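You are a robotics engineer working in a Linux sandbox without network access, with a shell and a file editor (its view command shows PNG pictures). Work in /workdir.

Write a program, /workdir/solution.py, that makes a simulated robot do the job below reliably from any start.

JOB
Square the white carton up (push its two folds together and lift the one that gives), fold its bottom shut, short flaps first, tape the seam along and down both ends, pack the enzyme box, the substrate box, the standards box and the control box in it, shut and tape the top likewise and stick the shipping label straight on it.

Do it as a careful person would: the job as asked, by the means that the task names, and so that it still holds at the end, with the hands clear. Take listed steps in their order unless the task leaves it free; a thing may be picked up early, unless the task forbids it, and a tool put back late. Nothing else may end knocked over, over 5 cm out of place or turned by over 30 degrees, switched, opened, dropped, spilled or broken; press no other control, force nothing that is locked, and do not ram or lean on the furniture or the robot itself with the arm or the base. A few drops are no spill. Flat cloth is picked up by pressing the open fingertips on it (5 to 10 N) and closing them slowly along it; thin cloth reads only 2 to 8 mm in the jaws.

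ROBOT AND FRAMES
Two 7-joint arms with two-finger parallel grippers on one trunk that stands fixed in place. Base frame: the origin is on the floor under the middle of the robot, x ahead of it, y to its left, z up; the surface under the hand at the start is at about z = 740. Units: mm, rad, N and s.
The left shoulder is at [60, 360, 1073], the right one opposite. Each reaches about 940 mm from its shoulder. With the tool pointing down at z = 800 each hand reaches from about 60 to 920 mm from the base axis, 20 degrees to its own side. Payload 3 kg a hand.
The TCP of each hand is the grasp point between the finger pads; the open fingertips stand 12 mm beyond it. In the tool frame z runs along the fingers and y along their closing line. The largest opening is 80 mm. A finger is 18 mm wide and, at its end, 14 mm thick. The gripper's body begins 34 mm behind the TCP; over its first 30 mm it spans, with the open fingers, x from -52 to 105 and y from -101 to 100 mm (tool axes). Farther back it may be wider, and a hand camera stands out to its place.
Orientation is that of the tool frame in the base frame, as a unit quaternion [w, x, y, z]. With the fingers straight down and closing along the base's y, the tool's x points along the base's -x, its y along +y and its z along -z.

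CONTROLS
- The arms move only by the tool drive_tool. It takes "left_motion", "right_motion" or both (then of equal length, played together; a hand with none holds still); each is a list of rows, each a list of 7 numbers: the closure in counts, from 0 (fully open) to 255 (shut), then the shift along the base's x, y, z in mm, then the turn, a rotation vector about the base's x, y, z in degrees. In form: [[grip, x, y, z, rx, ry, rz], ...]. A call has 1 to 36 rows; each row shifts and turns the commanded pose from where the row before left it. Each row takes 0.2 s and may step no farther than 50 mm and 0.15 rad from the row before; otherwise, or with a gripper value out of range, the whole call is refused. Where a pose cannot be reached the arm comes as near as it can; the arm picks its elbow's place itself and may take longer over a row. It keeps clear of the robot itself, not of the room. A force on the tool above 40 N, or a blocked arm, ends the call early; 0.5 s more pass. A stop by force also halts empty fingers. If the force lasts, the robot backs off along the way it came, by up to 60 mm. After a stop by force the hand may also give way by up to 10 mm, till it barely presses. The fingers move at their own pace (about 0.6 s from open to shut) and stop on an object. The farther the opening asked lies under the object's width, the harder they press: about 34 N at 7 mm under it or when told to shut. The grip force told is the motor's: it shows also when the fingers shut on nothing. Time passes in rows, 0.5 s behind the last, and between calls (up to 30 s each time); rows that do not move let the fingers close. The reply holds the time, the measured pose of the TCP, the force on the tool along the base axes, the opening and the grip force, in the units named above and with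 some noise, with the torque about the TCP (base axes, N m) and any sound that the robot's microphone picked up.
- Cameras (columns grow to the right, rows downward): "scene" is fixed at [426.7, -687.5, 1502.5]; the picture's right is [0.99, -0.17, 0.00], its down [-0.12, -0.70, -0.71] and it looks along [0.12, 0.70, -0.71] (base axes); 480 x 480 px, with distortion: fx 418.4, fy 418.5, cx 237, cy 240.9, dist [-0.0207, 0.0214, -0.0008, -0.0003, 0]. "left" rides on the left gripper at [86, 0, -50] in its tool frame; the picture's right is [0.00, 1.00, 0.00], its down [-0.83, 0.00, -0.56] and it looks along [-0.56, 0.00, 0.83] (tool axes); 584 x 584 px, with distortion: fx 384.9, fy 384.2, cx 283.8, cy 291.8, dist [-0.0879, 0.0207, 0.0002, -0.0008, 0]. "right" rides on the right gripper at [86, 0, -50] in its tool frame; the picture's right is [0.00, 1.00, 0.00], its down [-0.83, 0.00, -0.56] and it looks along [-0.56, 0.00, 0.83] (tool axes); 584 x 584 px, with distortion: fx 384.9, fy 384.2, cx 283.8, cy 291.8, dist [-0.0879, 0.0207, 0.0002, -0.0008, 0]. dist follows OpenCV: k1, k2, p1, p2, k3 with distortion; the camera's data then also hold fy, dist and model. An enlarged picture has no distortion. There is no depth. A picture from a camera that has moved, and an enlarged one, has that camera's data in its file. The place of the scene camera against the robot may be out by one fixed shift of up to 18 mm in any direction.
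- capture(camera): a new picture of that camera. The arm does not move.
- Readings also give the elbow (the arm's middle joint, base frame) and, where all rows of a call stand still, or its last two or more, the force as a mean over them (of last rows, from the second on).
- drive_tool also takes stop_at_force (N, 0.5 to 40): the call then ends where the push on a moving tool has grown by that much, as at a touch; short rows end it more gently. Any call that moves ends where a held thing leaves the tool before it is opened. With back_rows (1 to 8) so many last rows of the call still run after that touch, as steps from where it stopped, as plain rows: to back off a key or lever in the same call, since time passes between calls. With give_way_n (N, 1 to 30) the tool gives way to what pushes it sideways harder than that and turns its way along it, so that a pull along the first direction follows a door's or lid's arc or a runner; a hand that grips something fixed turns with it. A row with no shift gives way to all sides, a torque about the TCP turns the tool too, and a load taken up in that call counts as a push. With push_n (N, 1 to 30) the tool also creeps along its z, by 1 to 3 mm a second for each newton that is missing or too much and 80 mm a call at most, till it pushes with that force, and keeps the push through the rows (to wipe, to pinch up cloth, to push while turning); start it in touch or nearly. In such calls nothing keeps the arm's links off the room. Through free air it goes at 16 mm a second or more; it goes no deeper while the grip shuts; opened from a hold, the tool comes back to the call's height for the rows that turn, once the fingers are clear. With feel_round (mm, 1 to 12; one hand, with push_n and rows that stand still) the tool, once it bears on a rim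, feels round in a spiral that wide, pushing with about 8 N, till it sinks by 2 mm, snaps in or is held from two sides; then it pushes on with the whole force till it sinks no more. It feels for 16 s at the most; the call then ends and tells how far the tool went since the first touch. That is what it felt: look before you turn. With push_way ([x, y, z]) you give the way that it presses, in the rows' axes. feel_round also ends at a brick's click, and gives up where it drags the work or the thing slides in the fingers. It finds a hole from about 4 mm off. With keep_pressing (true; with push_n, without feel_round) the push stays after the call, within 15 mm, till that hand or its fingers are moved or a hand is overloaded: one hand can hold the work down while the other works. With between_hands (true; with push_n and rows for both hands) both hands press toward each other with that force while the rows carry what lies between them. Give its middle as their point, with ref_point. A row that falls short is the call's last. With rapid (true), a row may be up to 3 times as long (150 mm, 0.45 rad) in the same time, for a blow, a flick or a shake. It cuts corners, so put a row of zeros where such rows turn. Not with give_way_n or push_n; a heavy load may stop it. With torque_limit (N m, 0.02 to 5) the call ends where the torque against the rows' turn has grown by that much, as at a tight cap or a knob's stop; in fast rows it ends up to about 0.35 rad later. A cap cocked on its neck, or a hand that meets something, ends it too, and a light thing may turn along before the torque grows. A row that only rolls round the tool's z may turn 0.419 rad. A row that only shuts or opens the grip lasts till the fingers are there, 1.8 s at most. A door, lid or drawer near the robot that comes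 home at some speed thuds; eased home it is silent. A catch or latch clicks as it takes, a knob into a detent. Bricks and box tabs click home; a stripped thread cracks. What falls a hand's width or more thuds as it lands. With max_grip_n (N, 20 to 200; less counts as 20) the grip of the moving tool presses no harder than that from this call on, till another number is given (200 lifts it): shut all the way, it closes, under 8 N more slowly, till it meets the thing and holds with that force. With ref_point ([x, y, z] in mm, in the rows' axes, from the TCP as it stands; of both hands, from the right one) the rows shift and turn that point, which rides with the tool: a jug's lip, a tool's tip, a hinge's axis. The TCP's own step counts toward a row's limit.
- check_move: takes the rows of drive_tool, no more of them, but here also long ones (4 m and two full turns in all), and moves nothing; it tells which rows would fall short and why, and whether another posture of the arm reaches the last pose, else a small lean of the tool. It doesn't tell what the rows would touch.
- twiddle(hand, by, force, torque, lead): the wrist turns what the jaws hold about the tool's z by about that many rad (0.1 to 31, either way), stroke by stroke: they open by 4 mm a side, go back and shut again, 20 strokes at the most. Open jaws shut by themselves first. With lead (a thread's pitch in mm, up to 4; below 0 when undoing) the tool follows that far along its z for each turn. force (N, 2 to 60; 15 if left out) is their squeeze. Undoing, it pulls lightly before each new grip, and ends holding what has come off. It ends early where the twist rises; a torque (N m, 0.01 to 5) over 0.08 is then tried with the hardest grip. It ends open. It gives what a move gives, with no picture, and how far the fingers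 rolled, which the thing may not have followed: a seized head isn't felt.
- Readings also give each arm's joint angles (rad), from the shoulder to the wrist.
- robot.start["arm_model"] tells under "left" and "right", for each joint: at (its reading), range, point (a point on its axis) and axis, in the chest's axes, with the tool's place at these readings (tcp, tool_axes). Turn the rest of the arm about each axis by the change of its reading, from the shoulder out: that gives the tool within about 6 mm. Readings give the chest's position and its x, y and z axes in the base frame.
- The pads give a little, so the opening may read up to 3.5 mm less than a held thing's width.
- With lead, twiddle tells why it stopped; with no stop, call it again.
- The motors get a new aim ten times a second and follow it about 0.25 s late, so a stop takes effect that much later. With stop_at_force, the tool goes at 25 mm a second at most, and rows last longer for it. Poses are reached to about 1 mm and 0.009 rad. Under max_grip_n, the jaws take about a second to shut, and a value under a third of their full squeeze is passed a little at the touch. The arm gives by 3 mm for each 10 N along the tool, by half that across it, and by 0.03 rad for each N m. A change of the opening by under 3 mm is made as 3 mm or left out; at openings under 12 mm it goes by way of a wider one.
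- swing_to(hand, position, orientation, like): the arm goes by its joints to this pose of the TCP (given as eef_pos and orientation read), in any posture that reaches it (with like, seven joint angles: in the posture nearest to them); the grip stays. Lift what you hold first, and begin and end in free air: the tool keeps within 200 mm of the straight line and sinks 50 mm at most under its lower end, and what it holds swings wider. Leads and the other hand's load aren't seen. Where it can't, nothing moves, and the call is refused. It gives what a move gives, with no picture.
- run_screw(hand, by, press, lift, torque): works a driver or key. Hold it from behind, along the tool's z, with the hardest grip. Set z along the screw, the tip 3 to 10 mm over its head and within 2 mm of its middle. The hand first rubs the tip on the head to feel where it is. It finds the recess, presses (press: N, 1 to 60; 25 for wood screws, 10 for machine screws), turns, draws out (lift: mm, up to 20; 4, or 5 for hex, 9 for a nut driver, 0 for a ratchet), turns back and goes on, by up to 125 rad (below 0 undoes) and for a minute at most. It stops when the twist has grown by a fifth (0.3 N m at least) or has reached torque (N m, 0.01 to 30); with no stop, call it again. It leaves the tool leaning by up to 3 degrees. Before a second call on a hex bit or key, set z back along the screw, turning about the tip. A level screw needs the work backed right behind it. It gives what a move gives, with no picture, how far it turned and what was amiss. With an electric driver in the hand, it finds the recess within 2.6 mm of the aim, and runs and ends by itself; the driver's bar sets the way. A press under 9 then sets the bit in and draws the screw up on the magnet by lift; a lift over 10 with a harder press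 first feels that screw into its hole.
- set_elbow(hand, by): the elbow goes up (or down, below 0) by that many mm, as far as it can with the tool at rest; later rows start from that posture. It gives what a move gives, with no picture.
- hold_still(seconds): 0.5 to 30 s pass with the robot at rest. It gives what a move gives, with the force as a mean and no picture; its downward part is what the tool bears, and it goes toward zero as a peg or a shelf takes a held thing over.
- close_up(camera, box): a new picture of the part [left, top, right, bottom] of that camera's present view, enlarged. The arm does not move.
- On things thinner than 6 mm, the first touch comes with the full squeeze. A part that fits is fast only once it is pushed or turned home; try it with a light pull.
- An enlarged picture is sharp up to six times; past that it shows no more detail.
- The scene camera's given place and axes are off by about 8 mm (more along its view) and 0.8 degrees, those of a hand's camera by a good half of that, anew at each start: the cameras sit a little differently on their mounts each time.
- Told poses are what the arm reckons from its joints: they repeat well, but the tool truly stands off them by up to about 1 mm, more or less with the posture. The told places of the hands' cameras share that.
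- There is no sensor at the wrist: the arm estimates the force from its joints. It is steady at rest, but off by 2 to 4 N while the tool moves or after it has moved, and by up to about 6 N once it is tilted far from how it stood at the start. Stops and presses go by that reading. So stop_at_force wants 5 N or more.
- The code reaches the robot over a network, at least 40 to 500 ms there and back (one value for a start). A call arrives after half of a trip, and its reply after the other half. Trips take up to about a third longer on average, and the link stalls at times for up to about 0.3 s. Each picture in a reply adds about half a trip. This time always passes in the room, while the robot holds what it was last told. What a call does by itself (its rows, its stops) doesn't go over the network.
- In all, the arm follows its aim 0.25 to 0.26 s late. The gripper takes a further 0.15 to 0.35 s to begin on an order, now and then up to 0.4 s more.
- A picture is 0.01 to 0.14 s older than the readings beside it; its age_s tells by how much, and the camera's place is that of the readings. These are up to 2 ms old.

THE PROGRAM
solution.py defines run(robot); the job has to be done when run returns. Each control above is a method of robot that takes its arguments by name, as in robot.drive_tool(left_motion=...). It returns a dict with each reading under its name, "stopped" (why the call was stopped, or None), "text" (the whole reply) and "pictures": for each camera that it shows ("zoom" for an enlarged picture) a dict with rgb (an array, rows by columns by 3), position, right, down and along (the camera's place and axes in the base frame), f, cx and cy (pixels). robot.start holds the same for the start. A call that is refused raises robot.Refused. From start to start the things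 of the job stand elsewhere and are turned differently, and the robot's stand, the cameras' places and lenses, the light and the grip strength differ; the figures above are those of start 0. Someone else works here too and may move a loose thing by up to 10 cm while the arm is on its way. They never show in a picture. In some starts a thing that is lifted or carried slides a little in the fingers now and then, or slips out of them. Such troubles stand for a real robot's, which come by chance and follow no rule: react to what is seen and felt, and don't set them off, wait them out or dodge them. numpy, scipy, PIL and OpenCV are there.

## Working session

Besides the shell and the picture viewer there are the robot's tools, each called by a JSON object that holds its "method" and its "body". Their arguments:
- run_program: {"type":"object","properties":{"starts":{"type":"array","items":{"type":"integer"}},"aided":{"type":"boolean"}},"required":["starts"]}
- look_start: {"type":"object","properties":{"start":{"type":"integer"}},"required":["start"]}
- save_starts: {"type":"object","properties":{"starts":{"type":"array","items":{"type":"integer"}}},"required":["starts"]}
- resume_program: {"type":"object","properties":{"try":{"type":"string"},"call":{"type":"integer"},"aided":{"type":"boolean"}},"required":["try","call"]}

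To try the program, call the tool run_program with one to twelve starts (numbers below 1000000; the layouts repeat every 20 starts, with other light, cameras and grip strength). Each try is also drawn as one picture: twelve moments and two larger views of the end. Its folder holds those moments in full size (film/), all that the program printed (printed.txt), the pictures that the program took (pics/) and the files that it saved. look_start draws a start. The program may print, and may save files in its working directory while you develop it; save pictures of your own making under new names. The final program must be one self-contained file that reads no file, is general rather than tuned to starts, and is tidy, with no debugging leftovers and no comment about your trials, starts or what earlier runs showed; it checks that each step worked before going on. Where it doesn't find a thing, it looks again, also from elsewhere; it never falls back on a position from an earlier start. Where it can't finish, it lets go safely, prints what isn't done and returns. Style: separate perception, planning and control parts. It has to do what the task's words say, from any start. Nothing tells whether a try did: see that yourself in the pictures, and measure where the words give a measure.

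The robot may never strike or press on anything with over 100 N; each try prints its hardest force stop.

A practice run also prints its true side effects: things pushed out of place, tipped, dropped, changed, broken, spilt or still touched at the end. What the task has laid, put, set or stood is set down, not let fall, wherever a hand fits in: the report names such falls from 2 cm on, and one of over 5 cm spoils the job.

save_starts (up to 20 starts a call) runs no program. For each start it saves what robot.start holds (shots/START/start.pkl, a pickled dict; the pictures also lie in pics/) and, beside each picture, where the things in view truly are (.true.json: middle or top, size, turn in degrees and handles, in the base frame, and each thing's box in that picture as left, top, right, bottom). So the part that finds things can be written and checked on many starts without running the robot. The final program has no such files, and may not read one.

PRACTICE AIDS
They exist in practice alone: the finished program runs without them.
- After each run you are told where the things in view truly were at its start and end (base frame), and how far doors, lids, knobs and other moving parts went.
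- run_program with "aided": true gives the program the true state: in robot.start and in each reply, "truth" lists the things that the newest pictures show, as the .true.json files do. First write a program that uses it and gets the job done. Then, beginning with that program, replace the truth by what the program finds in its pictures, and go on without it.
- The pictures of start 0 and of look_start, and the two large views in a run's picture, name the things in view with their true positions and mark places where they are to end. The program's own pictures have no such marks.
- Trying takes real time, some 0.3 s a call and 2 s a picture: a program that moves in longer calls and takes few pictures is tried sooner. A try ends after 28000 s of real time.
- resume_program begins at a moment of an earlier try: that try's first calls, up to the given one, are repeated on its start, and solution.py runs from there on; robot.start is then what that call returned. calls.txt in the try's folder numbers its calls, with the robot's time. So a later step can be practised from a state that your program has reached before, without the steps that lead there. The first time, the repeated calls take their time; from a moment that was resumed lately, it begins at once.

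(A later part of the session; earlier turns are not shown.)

{"method": "run_program", "body": {"starts": [21,22,26,27], "aided": true}}

```text
start 21: the program ran to its end; ended at 1326 s after 575 calls; force stops 0; side effects: none; picture: runs/074_start21/film.png
truly, at the start (base frame, mm): white carton middle [468.0, 221.0, 742.0], turned -98.0 degrees; enzyme box middle [671.0, 436.0, 758.0], turned 124.0 degrees; white carton inside top [424.0, 227.0, 828.0], turned -98.0 degrees; substrate box middle [463.0, 581.0, 759.0], turned 0.0 degrees; standards box middle [654.0, 558.0, 757.0], turned 118.0 degrees; control box middle [480.0, 407.0, 756.0], turned 175.0 degrees; shipping label middle [565.0, -347.0, 815.0], turned -78.0 degrees; white carton back wall middle [445.0, 52.0, 752.0], turned to 178.0 degrees (shut 90.0, open 0.0); white carton back top flap middle [538.0, 39.0, 752.0], turned to 0.0 degrees (shut 90.0, open 0.0); white carton back bottom flap middle [352.0, 65.0, 752.0], turned to 0.0 degrees (shut 90.0, open 0.0); white carton front top flap middle [561.0, 208.0, 742.0], turned to 0.0 degrees (shut 90.0, open 0.0); white carton left wall middle [473.0, 255.0, 749.0], turned to 2.0 degrees (shut 90.0, open 0.0); white carton left top flap middle [562.0, 243.0, 749.0], turned to 0.0 degrees (shut 90.0, open 0.0); blue tape gun middle [486.0, -157.0, 769.0], turned -5.0 degrees; white carton front bottom flap middle [375.0, 233.0, 742.0], turned to 0.0 degrees (shut 90.0, open 0.0); white carton left bottom flap middle [383.0, 268.0, 749.0], turned to 0.0 degrees (shut 90.0, open 0.0)
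truly, at the end (base frame, mm): white carton middle [376.0, 90.0, 792.0], turned 78.0 degrees; shipping label middle [420.0, 90.0, 845.0], turned -14.0 degrees; label feeder middle [590.0, -341.0, 777.0], turned -78.0 degrees; white carton right top flap middle [480.0, 151.0, 839.0], turned to 90.1 degrees (shut 90.0, open 0.0); white carton right wall middle [488.0, 194.0, 792.0], turned to 87.7 degrees (shut 90.0, open 0.0); blue tape gun middle [487.0, -157.0, 769.0], turned -5.0 degrees; white carton front top flap middle [418.0, 81.0, 843.0], turned to 90.3 degrees (shut 90.0, open 0.0); white carton back top flap middle [505.0, 69.0, 843.0], turned to 90.1 degrees (shut 90.0, open 0.0)
truly, parts that move: white carton back wall turns from 90 (shut) to 0 (open) degrees: 178 at the start, 45.2 to 178 on the way, 92.3 at the end; white carton back top flap turns from 90 (shut) to 0 (open) degrees: 0 at the start, -86 to 90.3 on the way, 90.1 at the end; white carton back bottom flap turns from 90 (shut) to 0 (open) degrees: 0 at the start, -86.2 to 90.3 on the way, 90 at the end; white carton front top flap turns from 90 (shut) to 0 (open) degrees: 0 at the start, -87.4 to 90.3 on the way, 90.3 at the end; white carton left wall turns from 90 (shut) to 0 (open) degrees: 2 at the start, 2 to 134.8 on the way, 87.7 at the end; white carton left top flap turns from 90 (shut) to 0 (open) degrees: 0 at the start, -36 to 121.6 on the way, 90 at the end; white carton front bottom flap turns from 90 (shut) to 0 (open) degrees: 0 at the start, -86.6 to 90.3 on the way, 90 at the end; white carton left bottom flap turns from 90 (shut) to 0 (open) degrees: 0 at the start, 0 to 151.4 on the way, 89.7 at the end
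AGAIN park 36 the standards box isn't in the fingers.
label [  5.9  43.  105. ] -1.8 [844.0, 845.0]

start 22: the program ran to its end; ended at 1739 s after 640 calls; force stops 0; side effects: none; picture: runs/074_start22/film.png
truly, at the start (base frame, mm): white carton middle [671.0, 225.0, 742.0], turned -87.0 degrees; enzyme box middle [654.0, 442.0, 758.0], turned 118.0 degrees; white carton inside top [626.0, 222.0, 828.0], turned -87.0 degrees; substrate box middle [657.0, 589.0, 759.0], turned 10.0 degrees; standards box middle [510.0, 508.0, 757.0], turned -178.0 degrees; control box middle [778.0, 455.0, 756.0], turned -38.0 degrees; shipping label middle [662.0, -316.0, 815.0], turned -112.0 degrees; white carton back bottom flap middle [587.0, 50.0, 752.0], turned to 0.0 degrees (shut 90.0, open 0.0); white carton right bottom flap middle [592.0, 15.0, 745.0], turned to -0.0 degrees (shut 90.0, open 0.0); white carton back wall middle [680.0, 55.0, 752.0], turned to 178.0 degrees (shut 90.0, open 0.0); blue tape gun middle [643.0, -131.0, 769.0], turned -3.0 degrees; white carton front bottom flap middle [577.0, 220.0, 742.0], turned to 0.0 degrees (shut 90.0, open 0.0); white carton left bottom flap middle [579.0, 255.0, 749.0], turned to 0.0 degrees (shut 90.0, open 0.0); white carton back top flap middle [774.0, 60.0, 752.0], turned to 0.0 degrees (shut 90.0, open 0.0); white carton right top flap middle [772.0, 25.0, 745.0], turned to -0.0 degrees (shut 90.0, open 0.0); white carton left wall middle [669.0, 260.0, 749.0], turned to 2.0 degrees (shut 90.0, open 0.0)
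truly, at the end (base frame, mm): white carton middle [585.0, 192.0, 792.0], turned -1.0 degrees; shipping label middle [596.0, 147.0, 845.0], turned -90.0 degrees; label feeder middle [686.0, -325.0, 777.0], turned -112.0 degrees; white carton front top flap middle [584.0, 149.0, 843.0], turned to 90.2 degrees (shut 90.0, open 0.0); white carton left top flap middle [508.0, 108.0, 839.0], turned to 90.0 degrees (shut 90.0, open 0.0); white carton left wall middle [465.0, 107.0, 792.0], turned to 87.8 degrees (shut 90.0, open 0.0); white carton right top flap middle [665.0, 102.0, 839.0], turned to 90.0 degrees (shut 90.0, open 0.0)
truly, parts that move: white carton back bottom flap turns from 90 (shut) to 0 (open) degrees: 0 at the start, -85.7 to 90.3 on the way, 90.1 at the end; white carton right bottom flap turns from 90 (shut) to 0 (open) degrees: -0 at the start, -0 to 151.8 on the way, 89.7 at the end; white carton back wall turns from 90 (shut) to 0 (open) degrees: 178 at the start, 45.3 to 178 on the way, 92.2 at the end; white carton front bottom flap turns from 90 (shut) to 0 (open) degrees: 0 at the start, -85.7 to 90.4 on the way, 90 at the end; white carton left bottom flap turns from 90 (shut) to 0 (open) degrees: 0 at the start, 0 to 155.4 on the way, 89.8 at the end; white carton back top flap turns from 90 (shut) to 0 (open) degrees: 0 at the start, -85.5 to 90.3 on the way, 90 at the end; white carton right top flap turns from 90 (shut) to 0 (open) degrees: -0 at the start, -0.3 to 148.6 on the way, 90 at the end; white carton left wall turns from 90 (shut) to 0 (open) degrees: 2 at the start, 2 to 134.7 on the way, 87.8 at the end
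AGAIN short1 127 row 1 (left hand): the arm was blocked (arm near the other arm)
AGAIN short1 147 row 1 (left hand): the arm was blocked (arm near the other arm)
AGAIN short1 168 row 1 (left hand): the arm was blocked (arm near the other arm)
AGAIN short1 188 row 1 (left hand): the arm was blocked (arm near the other arm)
  off 233 tape1 find_carton {'x': -3.5}
  off 469 control find_box {'y': 14.7, 'yaw': -15.4, 'h': -28.0}
AGAIN short2 476 the right hand fell 46 mm short.
AGAIN short2 479 row 5 (left hand): the arm was blocked (arm near the other arm)
label [  9.9  42.5 105. ] 1.2 [844.0, 845.0]

start 26: the program ran to its end; ended at 1511 s after 666 calls; force stops 0; side effects: none; picture: runs/074_start26/film.png
truly, at the start (base frame, mm): white carton middle [500.0, 198.0, 742.0], turned -77.0 degrees; enzyme box middle [595.0, 534.0, 758.0], turned 47.0 degrees; white carton inside top [456.0, 188.0, 828.0], turned -77.0 degrees; substrate box middle [492.0, 524.0, 759.0], turned -122.0 degrees; standards box middle [395.0, 387.0, 757.0], turned 135.0 degrees; control box middle [741.0, 443.0, 756.0], turned -145.0 degrees; shipping label middle [635.0, -341.0, 815.0], turned -66.0 degrees; white carton back wall middle [539.0, 33.0, 752.0], turned to 178.0 degrees (shut 90.0, open 0.0); white carton back top flap middle [630.0, 54.0, 752.0], turned to 0.0 degrees (shut 90.0, open 0.0); white carton back bottom flap middle [448.0, 11.0, 752.0], turned to 0.0 degrees (shut 90.0, open 0.0); blue tape gun middle [540.0, -142.0, 769.0], turned -6.0 degrees; white carton front top flap middle [591.0, 220.0, 742.0], turned to 0.0 degrees (shut 90.0, open 0.0); white carton front bottom flap middle [409.0, 176.0, 742.0], turned to 0.0 degrees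 (shut 90.0, open 0.0); white carton left wall middle [492.0, 232.0, 749.0], turned to 2.0 degrees (shut 90.0, open 0.0); white carton left top flap middle [579.0, 253.0, 749.0], turned to 0.0 degrees (shut 90.0, open 0.0); white carton left bottom flap middle [404.0, 211.0, 749.0], turned to 0.0 degrees (shut 90.0, open 0.0)
truly, at the end (base frame, mm): white carton middle [410.0, 104.0, 792.0], turned 77.0 degrees; shipping label middle [454.0, 100.0, 845.0], turned -13.0 degrees; white carton right top flap middle [514.0, 164.0, 839.0], turned to 90.4 degrees (shut 90.0, open 0.0); white carton right wall middle [522.0, 207.0, 792.0], turned to 88.4 degrees (shut 90.0, open 0.0); label feeder middle [659.0, -330.0, 777.0], turned -66.0 degrees; white carton front top flap middle [452.0, 95.0, 843.0], turned to 90.3 degrees (shut 90.0, open 0.0); white carton back top flap middle [538.0, 80.0, 843.0], turned to 90.1 degrees (shut 90.0, open 0.0); blue tape gun middle [542.0, -143.0, 769.0], turned -7.0 degrees
truly, parts that move: white carton back wall turns from 90 (shut) to 0 (open) degrees: 178 at the start, 45.3 to 178 on the way, 91.6 at the end; white carton back top flap turns from 90 (shut) to 0 (open) degrees: 0 at the start, -86.4 to 90.3 on the way, 90.1 at the end; white carton back bottom flap turns from 90 (shut) to 0 (open) degrees: 0 at the start, -85.9 to 90.3 on the way, 90 at the end; white carton front top flap turns from 90 (shut) to 0 (open) degrees: 0 at the start, -86.4 to 90.3 on the way, 90.3 at the end; white carton front bottom flap turns from 90 (shut) to 0 (open) degrees: 0 at the start, -86.4 to 90.3 on the way, 90 at the end; white carton left wall turns from 90 (shut) to 0 (open) degrees: 2 at the start, 2 to 134.7 on the way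, 88.4 at the end; white carton left top flap turns from 90 (shut) to 0 (open) degrees: 0 at the start, -36.1 to 121.1 on the way, 90 at the end; white carton left bottom flap turns from 90 (shut) to 0 (open) degrees: 0 at the start, 0 to 153 on the way, 89.7 at the end
AGAIN enzyme 262 row 8 (left hand): the held thing left the tool
AGAIN substrate 343 the substrate box isn't in the fingers.
AGAIN standards 424 row 7 (left hand): the held thing left the tool
label [  4.1  41.8 105. ] -0.6 [844.0, 845.0]

start 27: the program ran to its end; ended at 709 s after 308 calls; force stops 0; side effects: none; picture: runs/074_start27/film.png
truly, at the start (base frame, mm): white carton middle [389.0, 288.0, 742.0], turned -55.0 degrees; enzyme box middle [615.0, 343.0, 758.0], turned 159.0 degrees; white carton inside top [352.0, 263.0, 828.0], turned -55.0 degrees; substrate box middle [471.0, 537.0, 759.0], turned -115.0 degrees; standards box middle [368.0, 502.0, 757.0], turned -23.0 degrees; control box middle [667.0, 467.0, 756.0], turned -80.0 degrees; white carton back bottom flap middle [410.0, 95.0, 752.0], turned to 0.0 degrees (shut 90.0, open 0.0); white carton back wall middle [487.0, 150.0, 752.0], turned to 178.0 degrees (shut 90.0, open 0.0); white carton left top flap middle [442.0, 369.0, 749.0], turned to 0.0 degrees (shut 90.0, open 0.0); white carton front top flap middle [465.0, 342.0, 742.0], turned to 0.0 degrees (shut 90.0, open 0.0); white carton left wall middle [369.0, 317.0, 749.0], turned to 2.0 degrees (shut 90.0, open 0.0); white carton back top flap middle [563.0, 204.0, 752.0], turned to 0.0 degrees (shut 90.0, open 0.0); white carton front bottom flap middle [312.0, 234.0, 742.0], turned to 0.0 degrees (shut 90.0, open 0.0); white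 carton left bottom flap middle [295.0, 265.0, 749.0], turned to 0.0 degrees (shut 90.0, open 0.0); blue tape gun middle [482.0, -205.0, 769.0], turned 6.0 degrees
truly, at the end (base frame, mm): white carton middle [477.0, 151.0, 876.0], turned 179.0 degrees; enzyme box middle [548.0, 594.0, 758.0], turned -80.0 degrees; substrate box middle [464.0, 596.0, 759.0], turned -80.0 degrees; standards box middle [380.0, 593.0, 757.0], turned 99.0 degrees; control box middle [631.0, 597.0, 756.0], turned -79.0 degrees; shipping label middle [435.0, -408.0, 815.0], turned -112.0 degrees; label feeder middle [459.0, -418.0, 777.0], turned -112.0 degrees; white carton front bottom flap middle [476.0, 117.0, 953.0], turned to 53.4 degrees (shut 90.0, open 0.0); blue tape gun middle [390.0, -205.0, 789.0], turned -173.0 degrees; white carton left bottom flap middle [550.0, 64.0, 922.0], turned to 91.3 degrees (shut 90.0, open 0.0); white carton right bottom flap middle [393.0, 65.0, 923.0], turned to 90.1 degrees (shut 90.0, open 0.0); white carton front top flap middle [477.0, 150.0, 783.0], turned to 1.7 degrees (shut 90.0, open 0.0); white carton left wall middle [593.0, 62.0, 876.0], turned to 87.7 degrees (shut 90.0, open 0.0); white carton back bottom flap middle [467.0, 13.0, 953.0], turned to 53.4 degrees (shut 90.0, open 0.0)
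truly, parts that move: white carton back bottom flap turns from 90 (shut) to 0 (open) degrees: 0 at the start, -85.7 to 90.3 on the way, 53.4 at the end; white carton back wall turns from 90 (shut) to 0 (open) degrees: 178 at the start, 45.2 to 178 on the way, 92.3 at the end; white carton left top flap turns from 90 (shut) to 0 (open) degrees: 0 at the start, 0 to 0 on the way, -0 at the end; white carton front top flap turns from 90 (shut) to 0 (open) degrees: 0 at the start, -1.3 to 1.7 on the way, 1.7 at the end; white carton left wall turns from 90 (shut) to 0 (open) degrees: 2 at the start, 2 to 134.8 on the way, 87.7 at the end; white carton back top flap turns from 90 (shut) to 0 (open) degrees: 0 at the start, 0 to 2.4 on the way, 0.1 at the end; white carton front bottom flap turns from 90 (shut) to 0 (open) degrees: 0 at the start, -86.4 to 90.3 on the way, 53.4 at the end; white carton left bottom flap turns from 90 (shut) to 0 (open) degrees: 0 at the start, 0 to 152.8 on the way, 91.3 at the end
  off 133 short1 find_carton {'y': -3.6}
AGAIN tape1 164 row 17 (right hand): the held thing left the tool
AGAIN tape1 192 row 5 (right hand): the held thing left the tool
AGAIN tape1 231 the tape gun isn't to be seen.
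AGAIN tape1 269 the tape gun isn't to be seen.
AGAIN tape1 307 the tape gun isn't to be seen.
FAILED tape1
```

```bash
cd /workdir && ./p 074_start27 | sed -n '/^tape1/,$p' | cut -c1-190; echo; ./p 074_start22 | sed -n '/^short1/,/^long1/p;/^control/,/^long2/p' | cut -c1-190; cat v
```

```text
tape1 146 410.1
  148 touching l[-1  1  7]w42.1q0.4,-0.2,0.4,2.7,-0.3,0.4,1.0 r[ 4  1 -1]w80.0q0.1,0.3,0.3,1.6,0.2,1.5,-2.0 
  152 held -6.0 l[-2  1 17]w42.1q0.4,-0.1,0.4,2.7,-0.3,0.4,1.0 r[ 4  2 -1]w80.0q0.1,0.3,0.3,1.6,0.2,1.5,-2.0 
  154 carton  472.1 59.0 -1.7 187.0 90.0 90.0 89.2 90.9 -3.1  s0.69  
  158 gun  482.8 -205.7 5.6  s0.00  
  STOP 162 stopped in row 17 (right hand): the held thing left the tool; the commanded pose is now th [399.  61. 945.] [ 441. -228.  915.]
AGAIN tape1 164 row 17 (right hand): the held thing left the tool
  164  l[-1  0  0]w42.5q0.5,-0.4,0.3,2.5,-0.1,0.8,0.8 r[ 2  4 -1]w0.0q-0.5,0.0,0.4,2.2,0.8,1.8,0.3 
  172 carton  471.3 59.1 -1.5 187.0 54.5 53.7 89.2 90.9 -3.5  s0.62  
  174 touching l[0 0 7]w45.2q0.3,-0.2,0.5,2.7,-0.3,0.4,1.0 r[ 3  3 -1]w80.0q-0.3,0.3,0.7,1.6,0.1,1.4,-1.9 
  177 held -4.5 l[-2 -1 16]w44.9q0.3,-0.1,0.5,2.7,-0.3,0.4,1.0 r[ 3  3 -1]w80.0q-0.3,0.3,0.7,1.6,0.1,1.4,-1.9 
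  179 carton  472.0 59.3 -1.6 187.0 90.0 90.0 89.2 90.9 -3.5  s0.68  
  183 gun  405.6 -223.6 -19.4  s0.00  
  185 gun  405.5 -223.8 -19.3  s0.00  
  189 raised l[-2  1 17]w45.2q0.3,-0.1,0.5,2.7,-0.3,0.4,1.0 r[ 1  7 -4]w21.8q-1.6,0.8,1.1,2.8,1.0,1.3,0.4 
  STOP 190 stopped in row 5 (right hand): the held thing left the tool; the commanded pose is now the [398.  60. 944.] [ 356. -225. 1095.]
AGAIN tape1 192 row 5 (right hand): the held thing left the tool
  192  l[0 0 1]w42.5q0.4,-0.4,0.4,2.5,-0.0,0.8,0.7 r[1 7 0]w0.0q-2.2,0.8,1.8,2.9,1.2,1.4,0.7 
  swing 197 right [-2.3, 0.6, 2.3, 2.4, -0.5, 1.2, 0.2]
  201 carton  471.2 60.1 -1.7 187.0 54.3 53.7 89.2 90.9 -3.5  s0.64  
  203 touching l[0 0 9]w43.3q0.2,-0.2,0.6,2.7,-0.2,0.4,0.9 r[ 3  2 -1]w80.0q0.1,0.3,0.2,1.6,0.3,1.4,-2.0 
  207 held -6.0 l[-4  1 20]w43.3q0.2,-0.2,0.6,2.7,-0.2,0.4,0.9 r[ 2  2 -1]w80.0q0.1,0.3,0.2,1.6,0.3,1.4,-2.0 
  209 carton  472.3 59.0 -1.3 187.0 90.0 90.0 89.2 90.9 -3.5  s0.69  
  unseen 213 find_gun the tape gun isn't to be seen 0
  unseen 231 find_gun the tape gun isn't to be seen 0
AGAIN tape1 231 the tape gun isn't to be seen.
  231  l[0 1 1]w80.0q0.1,-0.4,-0.2,2.4,-0.1,1.1,-0.1 r[2 2 0]w80.0q-0.3,-0.4,0.2,2.4,0.1,1.1,-0.2 
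  239 carton  471.0 60.6 -1.6 187.0 54.4 53.7 89.2 90.9 -3.7  s0.62  
  241 touching l[ 0 -2  8]w42.1q0.1,-0.2,0.6,2.7,-0.2,0.4,0.9 r[2 4 0]w80.0q-0.1,0.3,0.5,1.6,0.2,1.4,-2.0 
  245 held -6.0 l[-4  0 19]w42.1q0.1,-0.2,0.7,2.7,-0.2,0.4,0.9 r[2 5 0]w80.0q-0.1,0.3,0.5,1.6,0.2,1.4,-2.0 
  247 carton  470.9 60.2 -1.6 187.0 90.0 90.0 89.2 90.9 -3.7  s0.67  
  unseen 251 find_gun the tape gun isn't to be seen 0
  unseen 269 find_gun the tape gun isn't to be seen 0
AGAIN tape1 269 the tape gun isn't to be seen.
  269  l[1 0 0]w79.6q-0.0,-0.4,-0.1,2.4,-0.1,1.1,-0.1 r[ 2  3 -1]w80.0q-0.6,-0.4,0.4,2.4,0.2,1.1,-0.3 
  277 carton  471.2 61.8 -1.7 187.0 54.3 53.8 89.2 90.9 -3.3  s0.62  
  279 touching l[ 0 -1 10]w42.5q0.0,-0.2,0.7,2.7,-0.1,0.4,0.8 r[ 2  4 -1]w80.0q-0.3,0.3,0.8,1.6,0.1,1.4,-1.9 
  282 held -4.5 l[-1  0 16]w42.5q0.0,-0.2,0.7,2.7,-0.1,0.4,0.8 r[ 2  4 -1]w80.0q-0.3,0.3,0.8,1.6,0.1,1.4,-1.9 
  284 carton  472.0 61.9 -1.9 187.0 90.0 90.0 89.2 90.9 -3.3  s0.69  
  swing 287 right [-0.8, -0.5, 0.6, 2.4, 0.3, 1.1, -0.4]
  unseen 289 find_gun the tape gun isn't to be seen 0
  unseen 307 find_gun the tape gun isn't to be seen 0
AGAIN tape1 307 the tape gun isn't to be seen.
  307  l[ 0 -1  0]w80.0q-0.1,-0.4,-0.1,2.4,-0.0,1.1,-0.1 r[ 2  2 -2]w80.0q-0.2,-0.4,0.0,2.4,0.0,1.1,-0.2 
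FAILED tape1

short1 116 332.7
  117 aside l[ 0  2 -1]w79.7q0.2,0.6,-0.1,1.2,-0.1,1.4,-1.4 r[1 1 2]w80.0q-0.0,-0.4,0.7,2.3,0.1,1.2,-1.0 
  swing 118 left [0.2, 0.6, -0.1, 1.2, -0.1, 1.4, -1.4]
  118 swung l[-1  3 -1]w79.7q-0.4,0.8,0.8,1.1,-0.7,1.5,-1.2 r[2 1 2]w80.0q-0.0,-0.4,0.7,2.3,0.1,1.2,-1.0 
  123 short l[-5  2 -1]w80.0q-0.4,1.4,1.5,1.3,-1.5,1.6,-0.7 r[4 1 2]w80.0q0.2,0.5,0.8,1.9,-0.6,1.0,-0.3 
  short 125 left 211 [-0.44, 1.42, 1.72, 1.42, -1.52, 1.86, -0.6]
  short 126 left 71 [-0.43, 1.43, 1.77, 1.4, -1.54, 1.9, -0.61]
  STOP 127 stopped in row 1 (left hand): the arm was blocked (arm near the other arm); the commanded  [ 699.  107. 1010.] [ 475.   94. 1023.]
  short 127 left 264 [-0.43, 1.43, 1.76, 1.4, -1.54, 1.9, -0.61]
  short 127 right 293 [0.14, 0.42, 0.83, 1.76, -0.41, 1.24, -0.47]
AGAIN short1 127 row 1 (left hand): the arm was blocked (arm near the other arm)
  127  l[-1  1  0]w79.7q-0.4,1.4,1.8,1.4,-1.5,1.9,-0.6 r[1 0 2]w80.0q0.1,0.4,0.8,1.8,-0.4,1.2,-0.5 
  short 130 left 54 [-0.42, 1.4, 1.77, 1.37, -1.52, 1.92, -0.61]
  short 130 right 40 [0.13, 0.4, 0.83, 1.73, -0.39, 1.27, -0.48]
  swing 132 left [-1.7, 1.4, 2.1, 2.3, -1.1, 1.8, 0.7]
  136 carton  586.8 100.2 -0.3 187.0 -42.3 -42.3 89.9 93.1 -0.2  s0.76  
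  137 aside l[ 0  1 -1]w79.7q0.2,0.6,-0.1,1.2,-0.1,1.4,-1.4 r[2 1 2]w80.0q-0.3,-0.5,0.9,2.3,0.3,1.2,-1.1 
  swing 138 left [0.2, 0.6, -0.1, 1.2, -0.1, 1.4, -1.4]
  138 swung l[-1  1  1]w79.7q-0.4,0.8,0.8,1.1,-0.7,1.5,-1.2 r[1 1 2]w80.0q-0.3,-0.5,0.9,2.3,0.3,1.2,-1.1 
  143 short l[-8  2 -2]w80.0q-0.4,1.4,1.4,1.3,-1.4,1.6,-0.6 r[5 0 2]w80.0q0.0,0.6,0.9,1.9,-0.7,1.1,-0.2 
  short 145 left 209 [-0.44, 1.47, 1.77, 1.42, -1.58, 1.9, -0.59]
  short 145 right 205 [-0.03, 0.54, 1.05, 1.76, -0.56, 1.27, -0.38]
  short 146 left 75 [-0.44, 1.43, 1.76, 1.41, -1.54, 1.89, -0.6]
  short 146 right 56 [-0.03, 0.53, 1.05, 1.74, -0.55, 1.29, -0.38]
  STOP 147 stopped in row 1 (left hand): the arm was blocked (arm near the other arm); the commanded  [ 698.  107. 1005.] [ 475.   94. 1024.]
  short 147 left 265 [-0.44, 1.43, 1.76, 1.41, -1.54, 1.89, -0.6]
  short 147 right 292 [-0.03, 0.53, 1.05, 1.74, -0.55, 1.29, -0.38]
AGAIN short1 147 row 1 (left hand): the arm was blocked (arm near the other arm)
  147  l[-2  1 -1]w79.7q-0.4,1.4,1.8,1.4,-1.5,1.9,-0.6 r[3 0 2]w80.0q-0.0,0.5,1.1,1.7,-0.5,1.3,-0.4 
  short 150 left 52 [-0.42, 1.42, 1.8, 1.38, -1.55, 1.94, -0.61]
  short 150 right 38 [-0.04, 0.51, 1.07, 1.72, -0.53, 1.32, -0.4]
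  swing 152 left [-1.7, 1.4, 2.1, 2.3, -1.1, 1.8, 0.7]
  swing 153 right [-0.8, -0.5, 0.6, 2.4, 0.3, 1.1, -0.4]
  157 carton  585.8 100.3 -0.2 187.0 -42.3 -42.2 91.5 94.9 -1.2  s0.73  
  158 aside l[-1  2 -1]w79.7q0.2,0.6,-0.1,1.2,-0.1,1.4,-1.4 r[1 0 2]w80.0q0.2,-0.3,0.5,2.3,0.1,1.2,-0.9 
  swing 159 left [0.2, 0.6, -0.1, 1.2, -0.1, 1.4, -1.4]
  159 swung l[ 0  2 -2]w79.7q-0.4,0.8,0.9,1.1,-0.8,1.5,-1.1 r[1 1 2]w80.0q0.2,-0.3,0.5,2.3,0.1,1.2,-0.9 
  164 short l[-6  2  0]w80.0q-0.4,1.4,1.4,1.3,-1.4,1.6,-0.7 r[5 0 2]w80.0q0.3,0.5,0.6,1.9,-0.4,1.0,-0.4 
  short 166 left 207 [-0.44, 1.41, 1.74, 1.41, -1.52, 1.87, -0.6]
  short 167 left 72 [-0.44, 1.4, 1.74, 1.4, -1.51, 1.88, -0.61]
  STOP 168 stopped in row 1 (left hand): the arm was blocked (arm near the other arm); the commanded  [ 698.  108. 1008.] [ 474.   94. 1030.]
  short 168 left 264 [-0.44, 1.4, 1.74, 1.4, -1.51, 1.88, -0.61]
  short 168 right 291 [0.27, 0.36, 0.67, 1.76, -0.32, 1.22, -0.52]
AGAIN short1 168 row 1 (left hand): the arm was blocked (arm near the other arm)
  168  l[0 2 0]w79.7q-0.4,1.4,1.7,1.4,-1.5,1.9,-0.6 r[ 1 -1  1]w80.0q0.3,0.4,0.7,1.8,-0.3,1.2,-0.5 
  short 171 left 54 [-0.43, 1.37, 1.74, 1.38, -1.49, 1.89, -0.61]
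  short 171 right 42 [0.27, 0.35, 0.67, 1.75, -0.31, 1.24, -0.52]
  swing 173 left [-1.7, 1.4, 2.1, 2.3, -1.1, 1.8, 0.7]
  177 carton  584.5 101.0 0.1 187.0 -42.2 -42.1 91.3 95.2 -2.0  s0.73  
  178 aside l[-1  1 -1]w79.7q0.2,0.6,-0.1,1.2,-0.1,1.4,-1.4 r[0 2 0]w80.0q-0.1,-0.4,0.7,2.3,0.2,1.2,-1.0 
  swing 179 left [0.2, 0.6, -0.1, 1.2, -0.1, 1.4, -1.4]
  179 swung l[-2  1 -1]w79.7q-0.4,0.8,0.9,1.1,-0.8,1.5,-1.1 r[1 2 0]w80.0q-0.1,-0.4,0.7,2.3,0.2,1.2,-1.0 
  184 short l[-6  2 -1]w80.0q-0.4,1.4,1.5,1.4,-1.5,1.6,-0.6 r[ 5 -1  2]w80.0q0.2,0.6,0.8,1.9,-0.6,1.0,-0.3 
  short 186 left 213 [-0.45, 1.51, 1.79, 1.45, -1.62, 1.91, -0.58]
  short 186 right 206 [0.09, 0.46, 0.89, 1.78, -0.46, 1.21, -0.43]
  short 187 left 81 [-0.45, 1.47, 1.78, 1.43, -1.58, 1.91, -0.59]
  short 187 right 64 [0.08, 0.45, 0.89, 1.77, -0.45, 1.23, -0.44]
  STOP 188 stopped in row 1 (left hand): the arm was blocked (arm near the other arm); the commanded  [696. 109. 999.] [ 473.   93. 1016.]
  short 188 left 268 [-0.45, 1.47, 1.78, 1.43, -1.58, 1.91, -0.59]
  short 188 right 294 [0.08, 0.45, 0.89, 1.77, -0.45, 1.24, -0.44]
AGAIN short1 188 row 1 (left hand): the arm was blocked (arm near the other arm)
  188  l[ 0  2 -1]w79.7q-0.4,1.5,1.8,1.4,-1.6,1.9,-0.6 r[1 1 2]w80.0q0.1,0.5,0.9,1.8,-0.5,1.2,-0.4 
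  short 191 left 71 [-0.44, 1.48, 1.82, 1.42, -1.6, 1.94, -0.59]
  short 191 right 54 [0.05, 0.46, 0.94, 1.75, -0.46, 1.26, -0.44]
  swing 193 left [-1.7, 1.4, 2.1, 2.3, -1.1, 1.8, 0.7]
  197 carton  583.7 101.4 0.2 187.0 -42.2 -42.0 97.4 98.4 -2.3  s0.71  
  198 aside l[-3  1 -1]w79.7q0.2,0.6,-0.1,1.2,-0.1,1.4,-1.4 r[2 0 2]w80.0q-0.4,-0.6,1.0,2.3,0.4,1.2,-1.2 
  swing 199 left [0.2, 0.6, -0.1, 1.2, -0.1, 1.4, -1.4]
  199 swung l[-2  1 -2]w79.7q-0.4,0.8,1.0,1.2,-0.8,1.5,-1.1 r[ 1 -1  2]w80.0q-0.4,-0.6,1.0,2.3,0.4,1.2,-1.2 
  204 short l[-5  3  1]w80.0q-0.4,1.3,1.3,1.4,-1.3,1.5,-0.7 r[4 0 1]w80.0q-1.3,-0.7,2.1,1.9,0.6,1.0,-1.1 
  swing 211 left [-1.3, 1.4, 2.1, 2.2, -1.1, 1.6, -0.3]
  211 carton  582.6 101.8 0.3 187.0 -42.1 -41.9 98.1 99.0 -2.2  s0.70  
long1 212 613.3
control 442 1207.2
  446 box control 753.7 646.8 100.1 (60, 40, 32)  s0.90 [(0.98), (0.25), (0.25)] 
  short 454 left 1 [0.78, 0.35, -0.24, 1.86, -0.46, 1.29, -0.84]
  454 above l[ 2  3 -1]w39.7q0.8,0.4,-0.2,1.9,-0.5,1.3,-0.8 r[1 0 0]w80.0q-0.5,-0.4,0.3,2.4,0.1,1.1,-0.3 
  457 down (1, 48, 30, 35, 34) l[0 4 0]w39.7q0.7,0.7,-0.2,1.9,-0.5,1.0,-0.7 r[0 0 0]w80.0q-0.5,-0.4,0.3,2.4,0.1,1.1,-0.3 
  464 carton  583.5 105.4 -2.1 102.8 -43.6 -42.3 -34.0 -1.2 2.3  s0.74  
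  swing 467 right [-0.8, -0.4, 0.6, 2.4, 0.3, 1.1, -0.4]
  469 box control 590.4 170.7 86.6 (60, 40, 32) [ 5. 65.] s0.84 [(0.62), (0.37), (0.52)] {'y': 14.7, 'yaw': -15.4, 'h': -28.0}
  off 469 control find_box {'y': 14.7, 'yaw': -15.4, 'h': -28.0}
short2 470 1274.2
  471 aside l[-1  2  0]w79.7q0.4,0.6,-0.4,1.2,0.1,1.4,-1.5 r[2 0 0]w80.0q0.5,-0.4,0.3,2.4,0.0,1.2,-0.8 
  swing 472 left [0.4, 0.6, -0.4, 1.2, 0.1, 1.4, -1.5]
  472 swung l[ 0  2 -1]w79.7q-0.4,0.8,0.9,1.1,-0.8,1.5,-1.2 r[ 1  0 -1]w80.0q0.5,-0.4,0.3,2.4,0.0,1.2,-0.8 
  short 476 right 46 [0.52, 0.55, 0.37, 1.85, -0.36, 0.91, -0.44]
AGAIN short2 476 the right hand fell 46 mm short.
  476  l[ 0 -1  5]w79.4q-0.5,1.4,1.4,1.5,-1.4,1.5,-0.6 r[-2  3  4]w79.7q0.5,0.6,0.4,1.9,-0.4,0.9,-0.4 
  STOP 479 stopped in row 5 (left hand): the arm was blocked (arm near the other arm); the commanded  [694. 108. 967.] [469. 102. 972.]
  short 479 left 113 [-0.49, 1.41, 1.66, 1.48, -1.5, 1.78, -0.61]
AGAIN short2 479 row 5 (left hand): the arm was blocked (arm near the other arm)
  479  l[-1  2  0]w79.7q-0.5,1.4,1.7,1.5,-1.5,1.8,-0.6 r[-2  1  1]w80.0q0.1,0.6,0.9,1.8,-0.6,1.2,-0.3 
  short 482 left 61 [-0.44, 1.48, 1.84, 1.42, -1.6, 1.95, -0.63]
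  short 482 right 51 [0.04, 0.49, 0.98, 1.73, -0.49, 1.28, -0.37]
  swing 484 left [-1.7, 1.4, 2.1, 2.3, -1.1, 1.8, 0.7]
  488 carton  582.4 105.1 -1.2 102.8 -42.4 -42.0 40.4 44.0 2.6  s0.75  
  489 aside l[-1  1 -1]w79.7q0.2,0.6,-0.0,1.2,-0.1,1.4,-1.4 r[0 1 0]w80.0q-0.4,-0.6,1.0,2.3,0.4,1.3,-1.2 
  swing 490 left [0.2, 0.6, -0.0, 1.2, -0.1, 1.4, -1.4]
  490 swung l[-1  2 -1]w79.7q-0.4,0.8,1.0,1.2,-0.8,1.5,-1.2 r[0 0 1]w80.0q-0.4,-0.6,1.0,2.3,0.4,1.3,-1.2 
  495 short l[-6  1  0]w80.0q-0.4,1.3,1.2,1.4,-1.3,1.4,-0.7 r[4 2 2]w80.0q-1.5,-0.9,2.2,1.8,0.7,0.9,-1.1 
  swing 502 left [-1.3, 1.4, 2.1, 2.2, -1.1, 1.8, -0.3]
  swing 503 right [-2.2, -0.7, 2.2, 1.2, 0.7, 1.6, -2.0]
  503 carton  583.7 104.6 -0.9 102.8 -42.3 -42.2 73.1 89.8 2.4  s0.79  
long2 504 1375.4
#!/bin/bash
# v [cols size] : montage of the last run's pictures (regex filter in $F, run dir in $R)
cd /workdir/runs; d=${R:-$(ls -d * | sort -n | tail -1)}; cd $d*/pics
python3 /workdir/tmp/mont.py /workdir/tmp/m1.jpg ${1:-4} ${2:-400} $(ls *.png | grep -v ^000 | grep -E "${F:-.}" | sort -n | tail -${N:-24})
```

View /workdir/runs/074_start27/film.png

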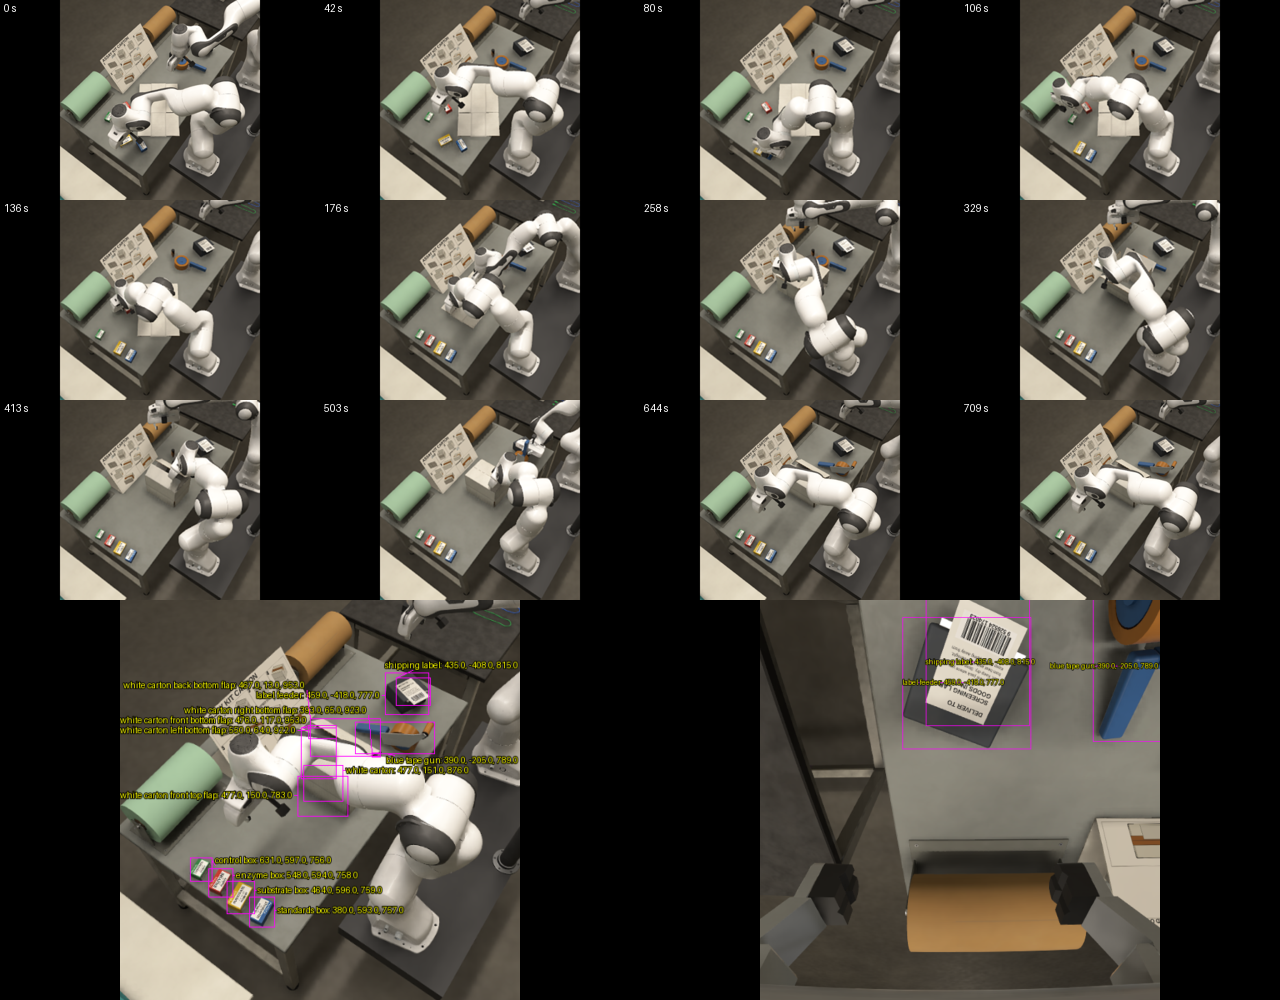

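```bash
cd /workdir && grep -H "held thing left" runs/*/log.txt runs/*/printed.txt 2>/dev/null | grep -E "STOP|stop" | sed -e 's/stopped in //; s/: the held thing left the tool[^[]*/ /' | cut -c6-130 | tail -30; ls runs/074_start27/pics | grep png | tail -50 | tr '\n' ' '
```

```text
070_start3/log.txt:AGAIN tape1 161 the arm stopped: row 17 (right hand) 
071_start21/log.txt:  STOP 304 row 8 (left hand) [476. 564. 967.] [ 480. -431. 1079.]
071_start21/log.txt:  STOP 341 row 5 (left hand) [478. 565. 900.] [ 480. -431. 1079.]
071_start22/log.txt:  STOP 26 row 6 (left hand) [659. 602. 828.] [ 479. -431. 1080.]
073_start21/log.txt:  STOP 50 row 5 (left hand) [644. 471. 826.] [ 479. -431. 1081.]
073_start25/log.txt:  STOP 288 row 5 (left hand) [427. 264. 977.] [ 481. -430. 1078.]
073_start26/log.txt:  STOP 156 row 6 (right hand) [438. 173. 945.] [ 492. -154.  823.]
074_start26/log.txt:  STOP 260 row 8 (left hand) [639. 603. 974.] [ 479. -432. 1080.]
074_start26/log.txt:  STOP 422 row 7 (left hand) [388. 601. 792.] [ 479. -431. 1078.]
074_start27/log.txt:  STOP 162 row 17 (right hand) [399.  61. 945.] [ 441. -228.  915.]
074_start27/log.txt:  STOP 190 row 5 (right hand) [398.  60. 944.] [ 356. -225. 1095.]
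018_start12/printed.txt:w17 17.0 4.0 t=227.0 row 2 (right hand) [545.0, 136.0, 876.0] -178.0 90 bbf=-26 btf=-2 fbf=-26 ftf=1 
062_start7/printed.txt:TROUBLE 165 the arm stopped: row 12 (right hand) 
065_start7/printed.txt:AGAIN 167 the arm stopped: row 9 (right hand) 
065_start7/printed.txt:AGAIN 280 the arm stopped: row 4 (left hand) 
066_start7/printed.txt:AGAIN 292 the arm stopped: row 7 (left hand) 
070_start3/printed.txt:AGAIN tape1 161 the arm stopped: row 17 (right hand) 
```

```bash
cd /workdir; R=074_start27 F='^(232_scene|253_right|257_right|260_right|264_right|267_right)' ./v 3 500
```

```text
(no output)
```

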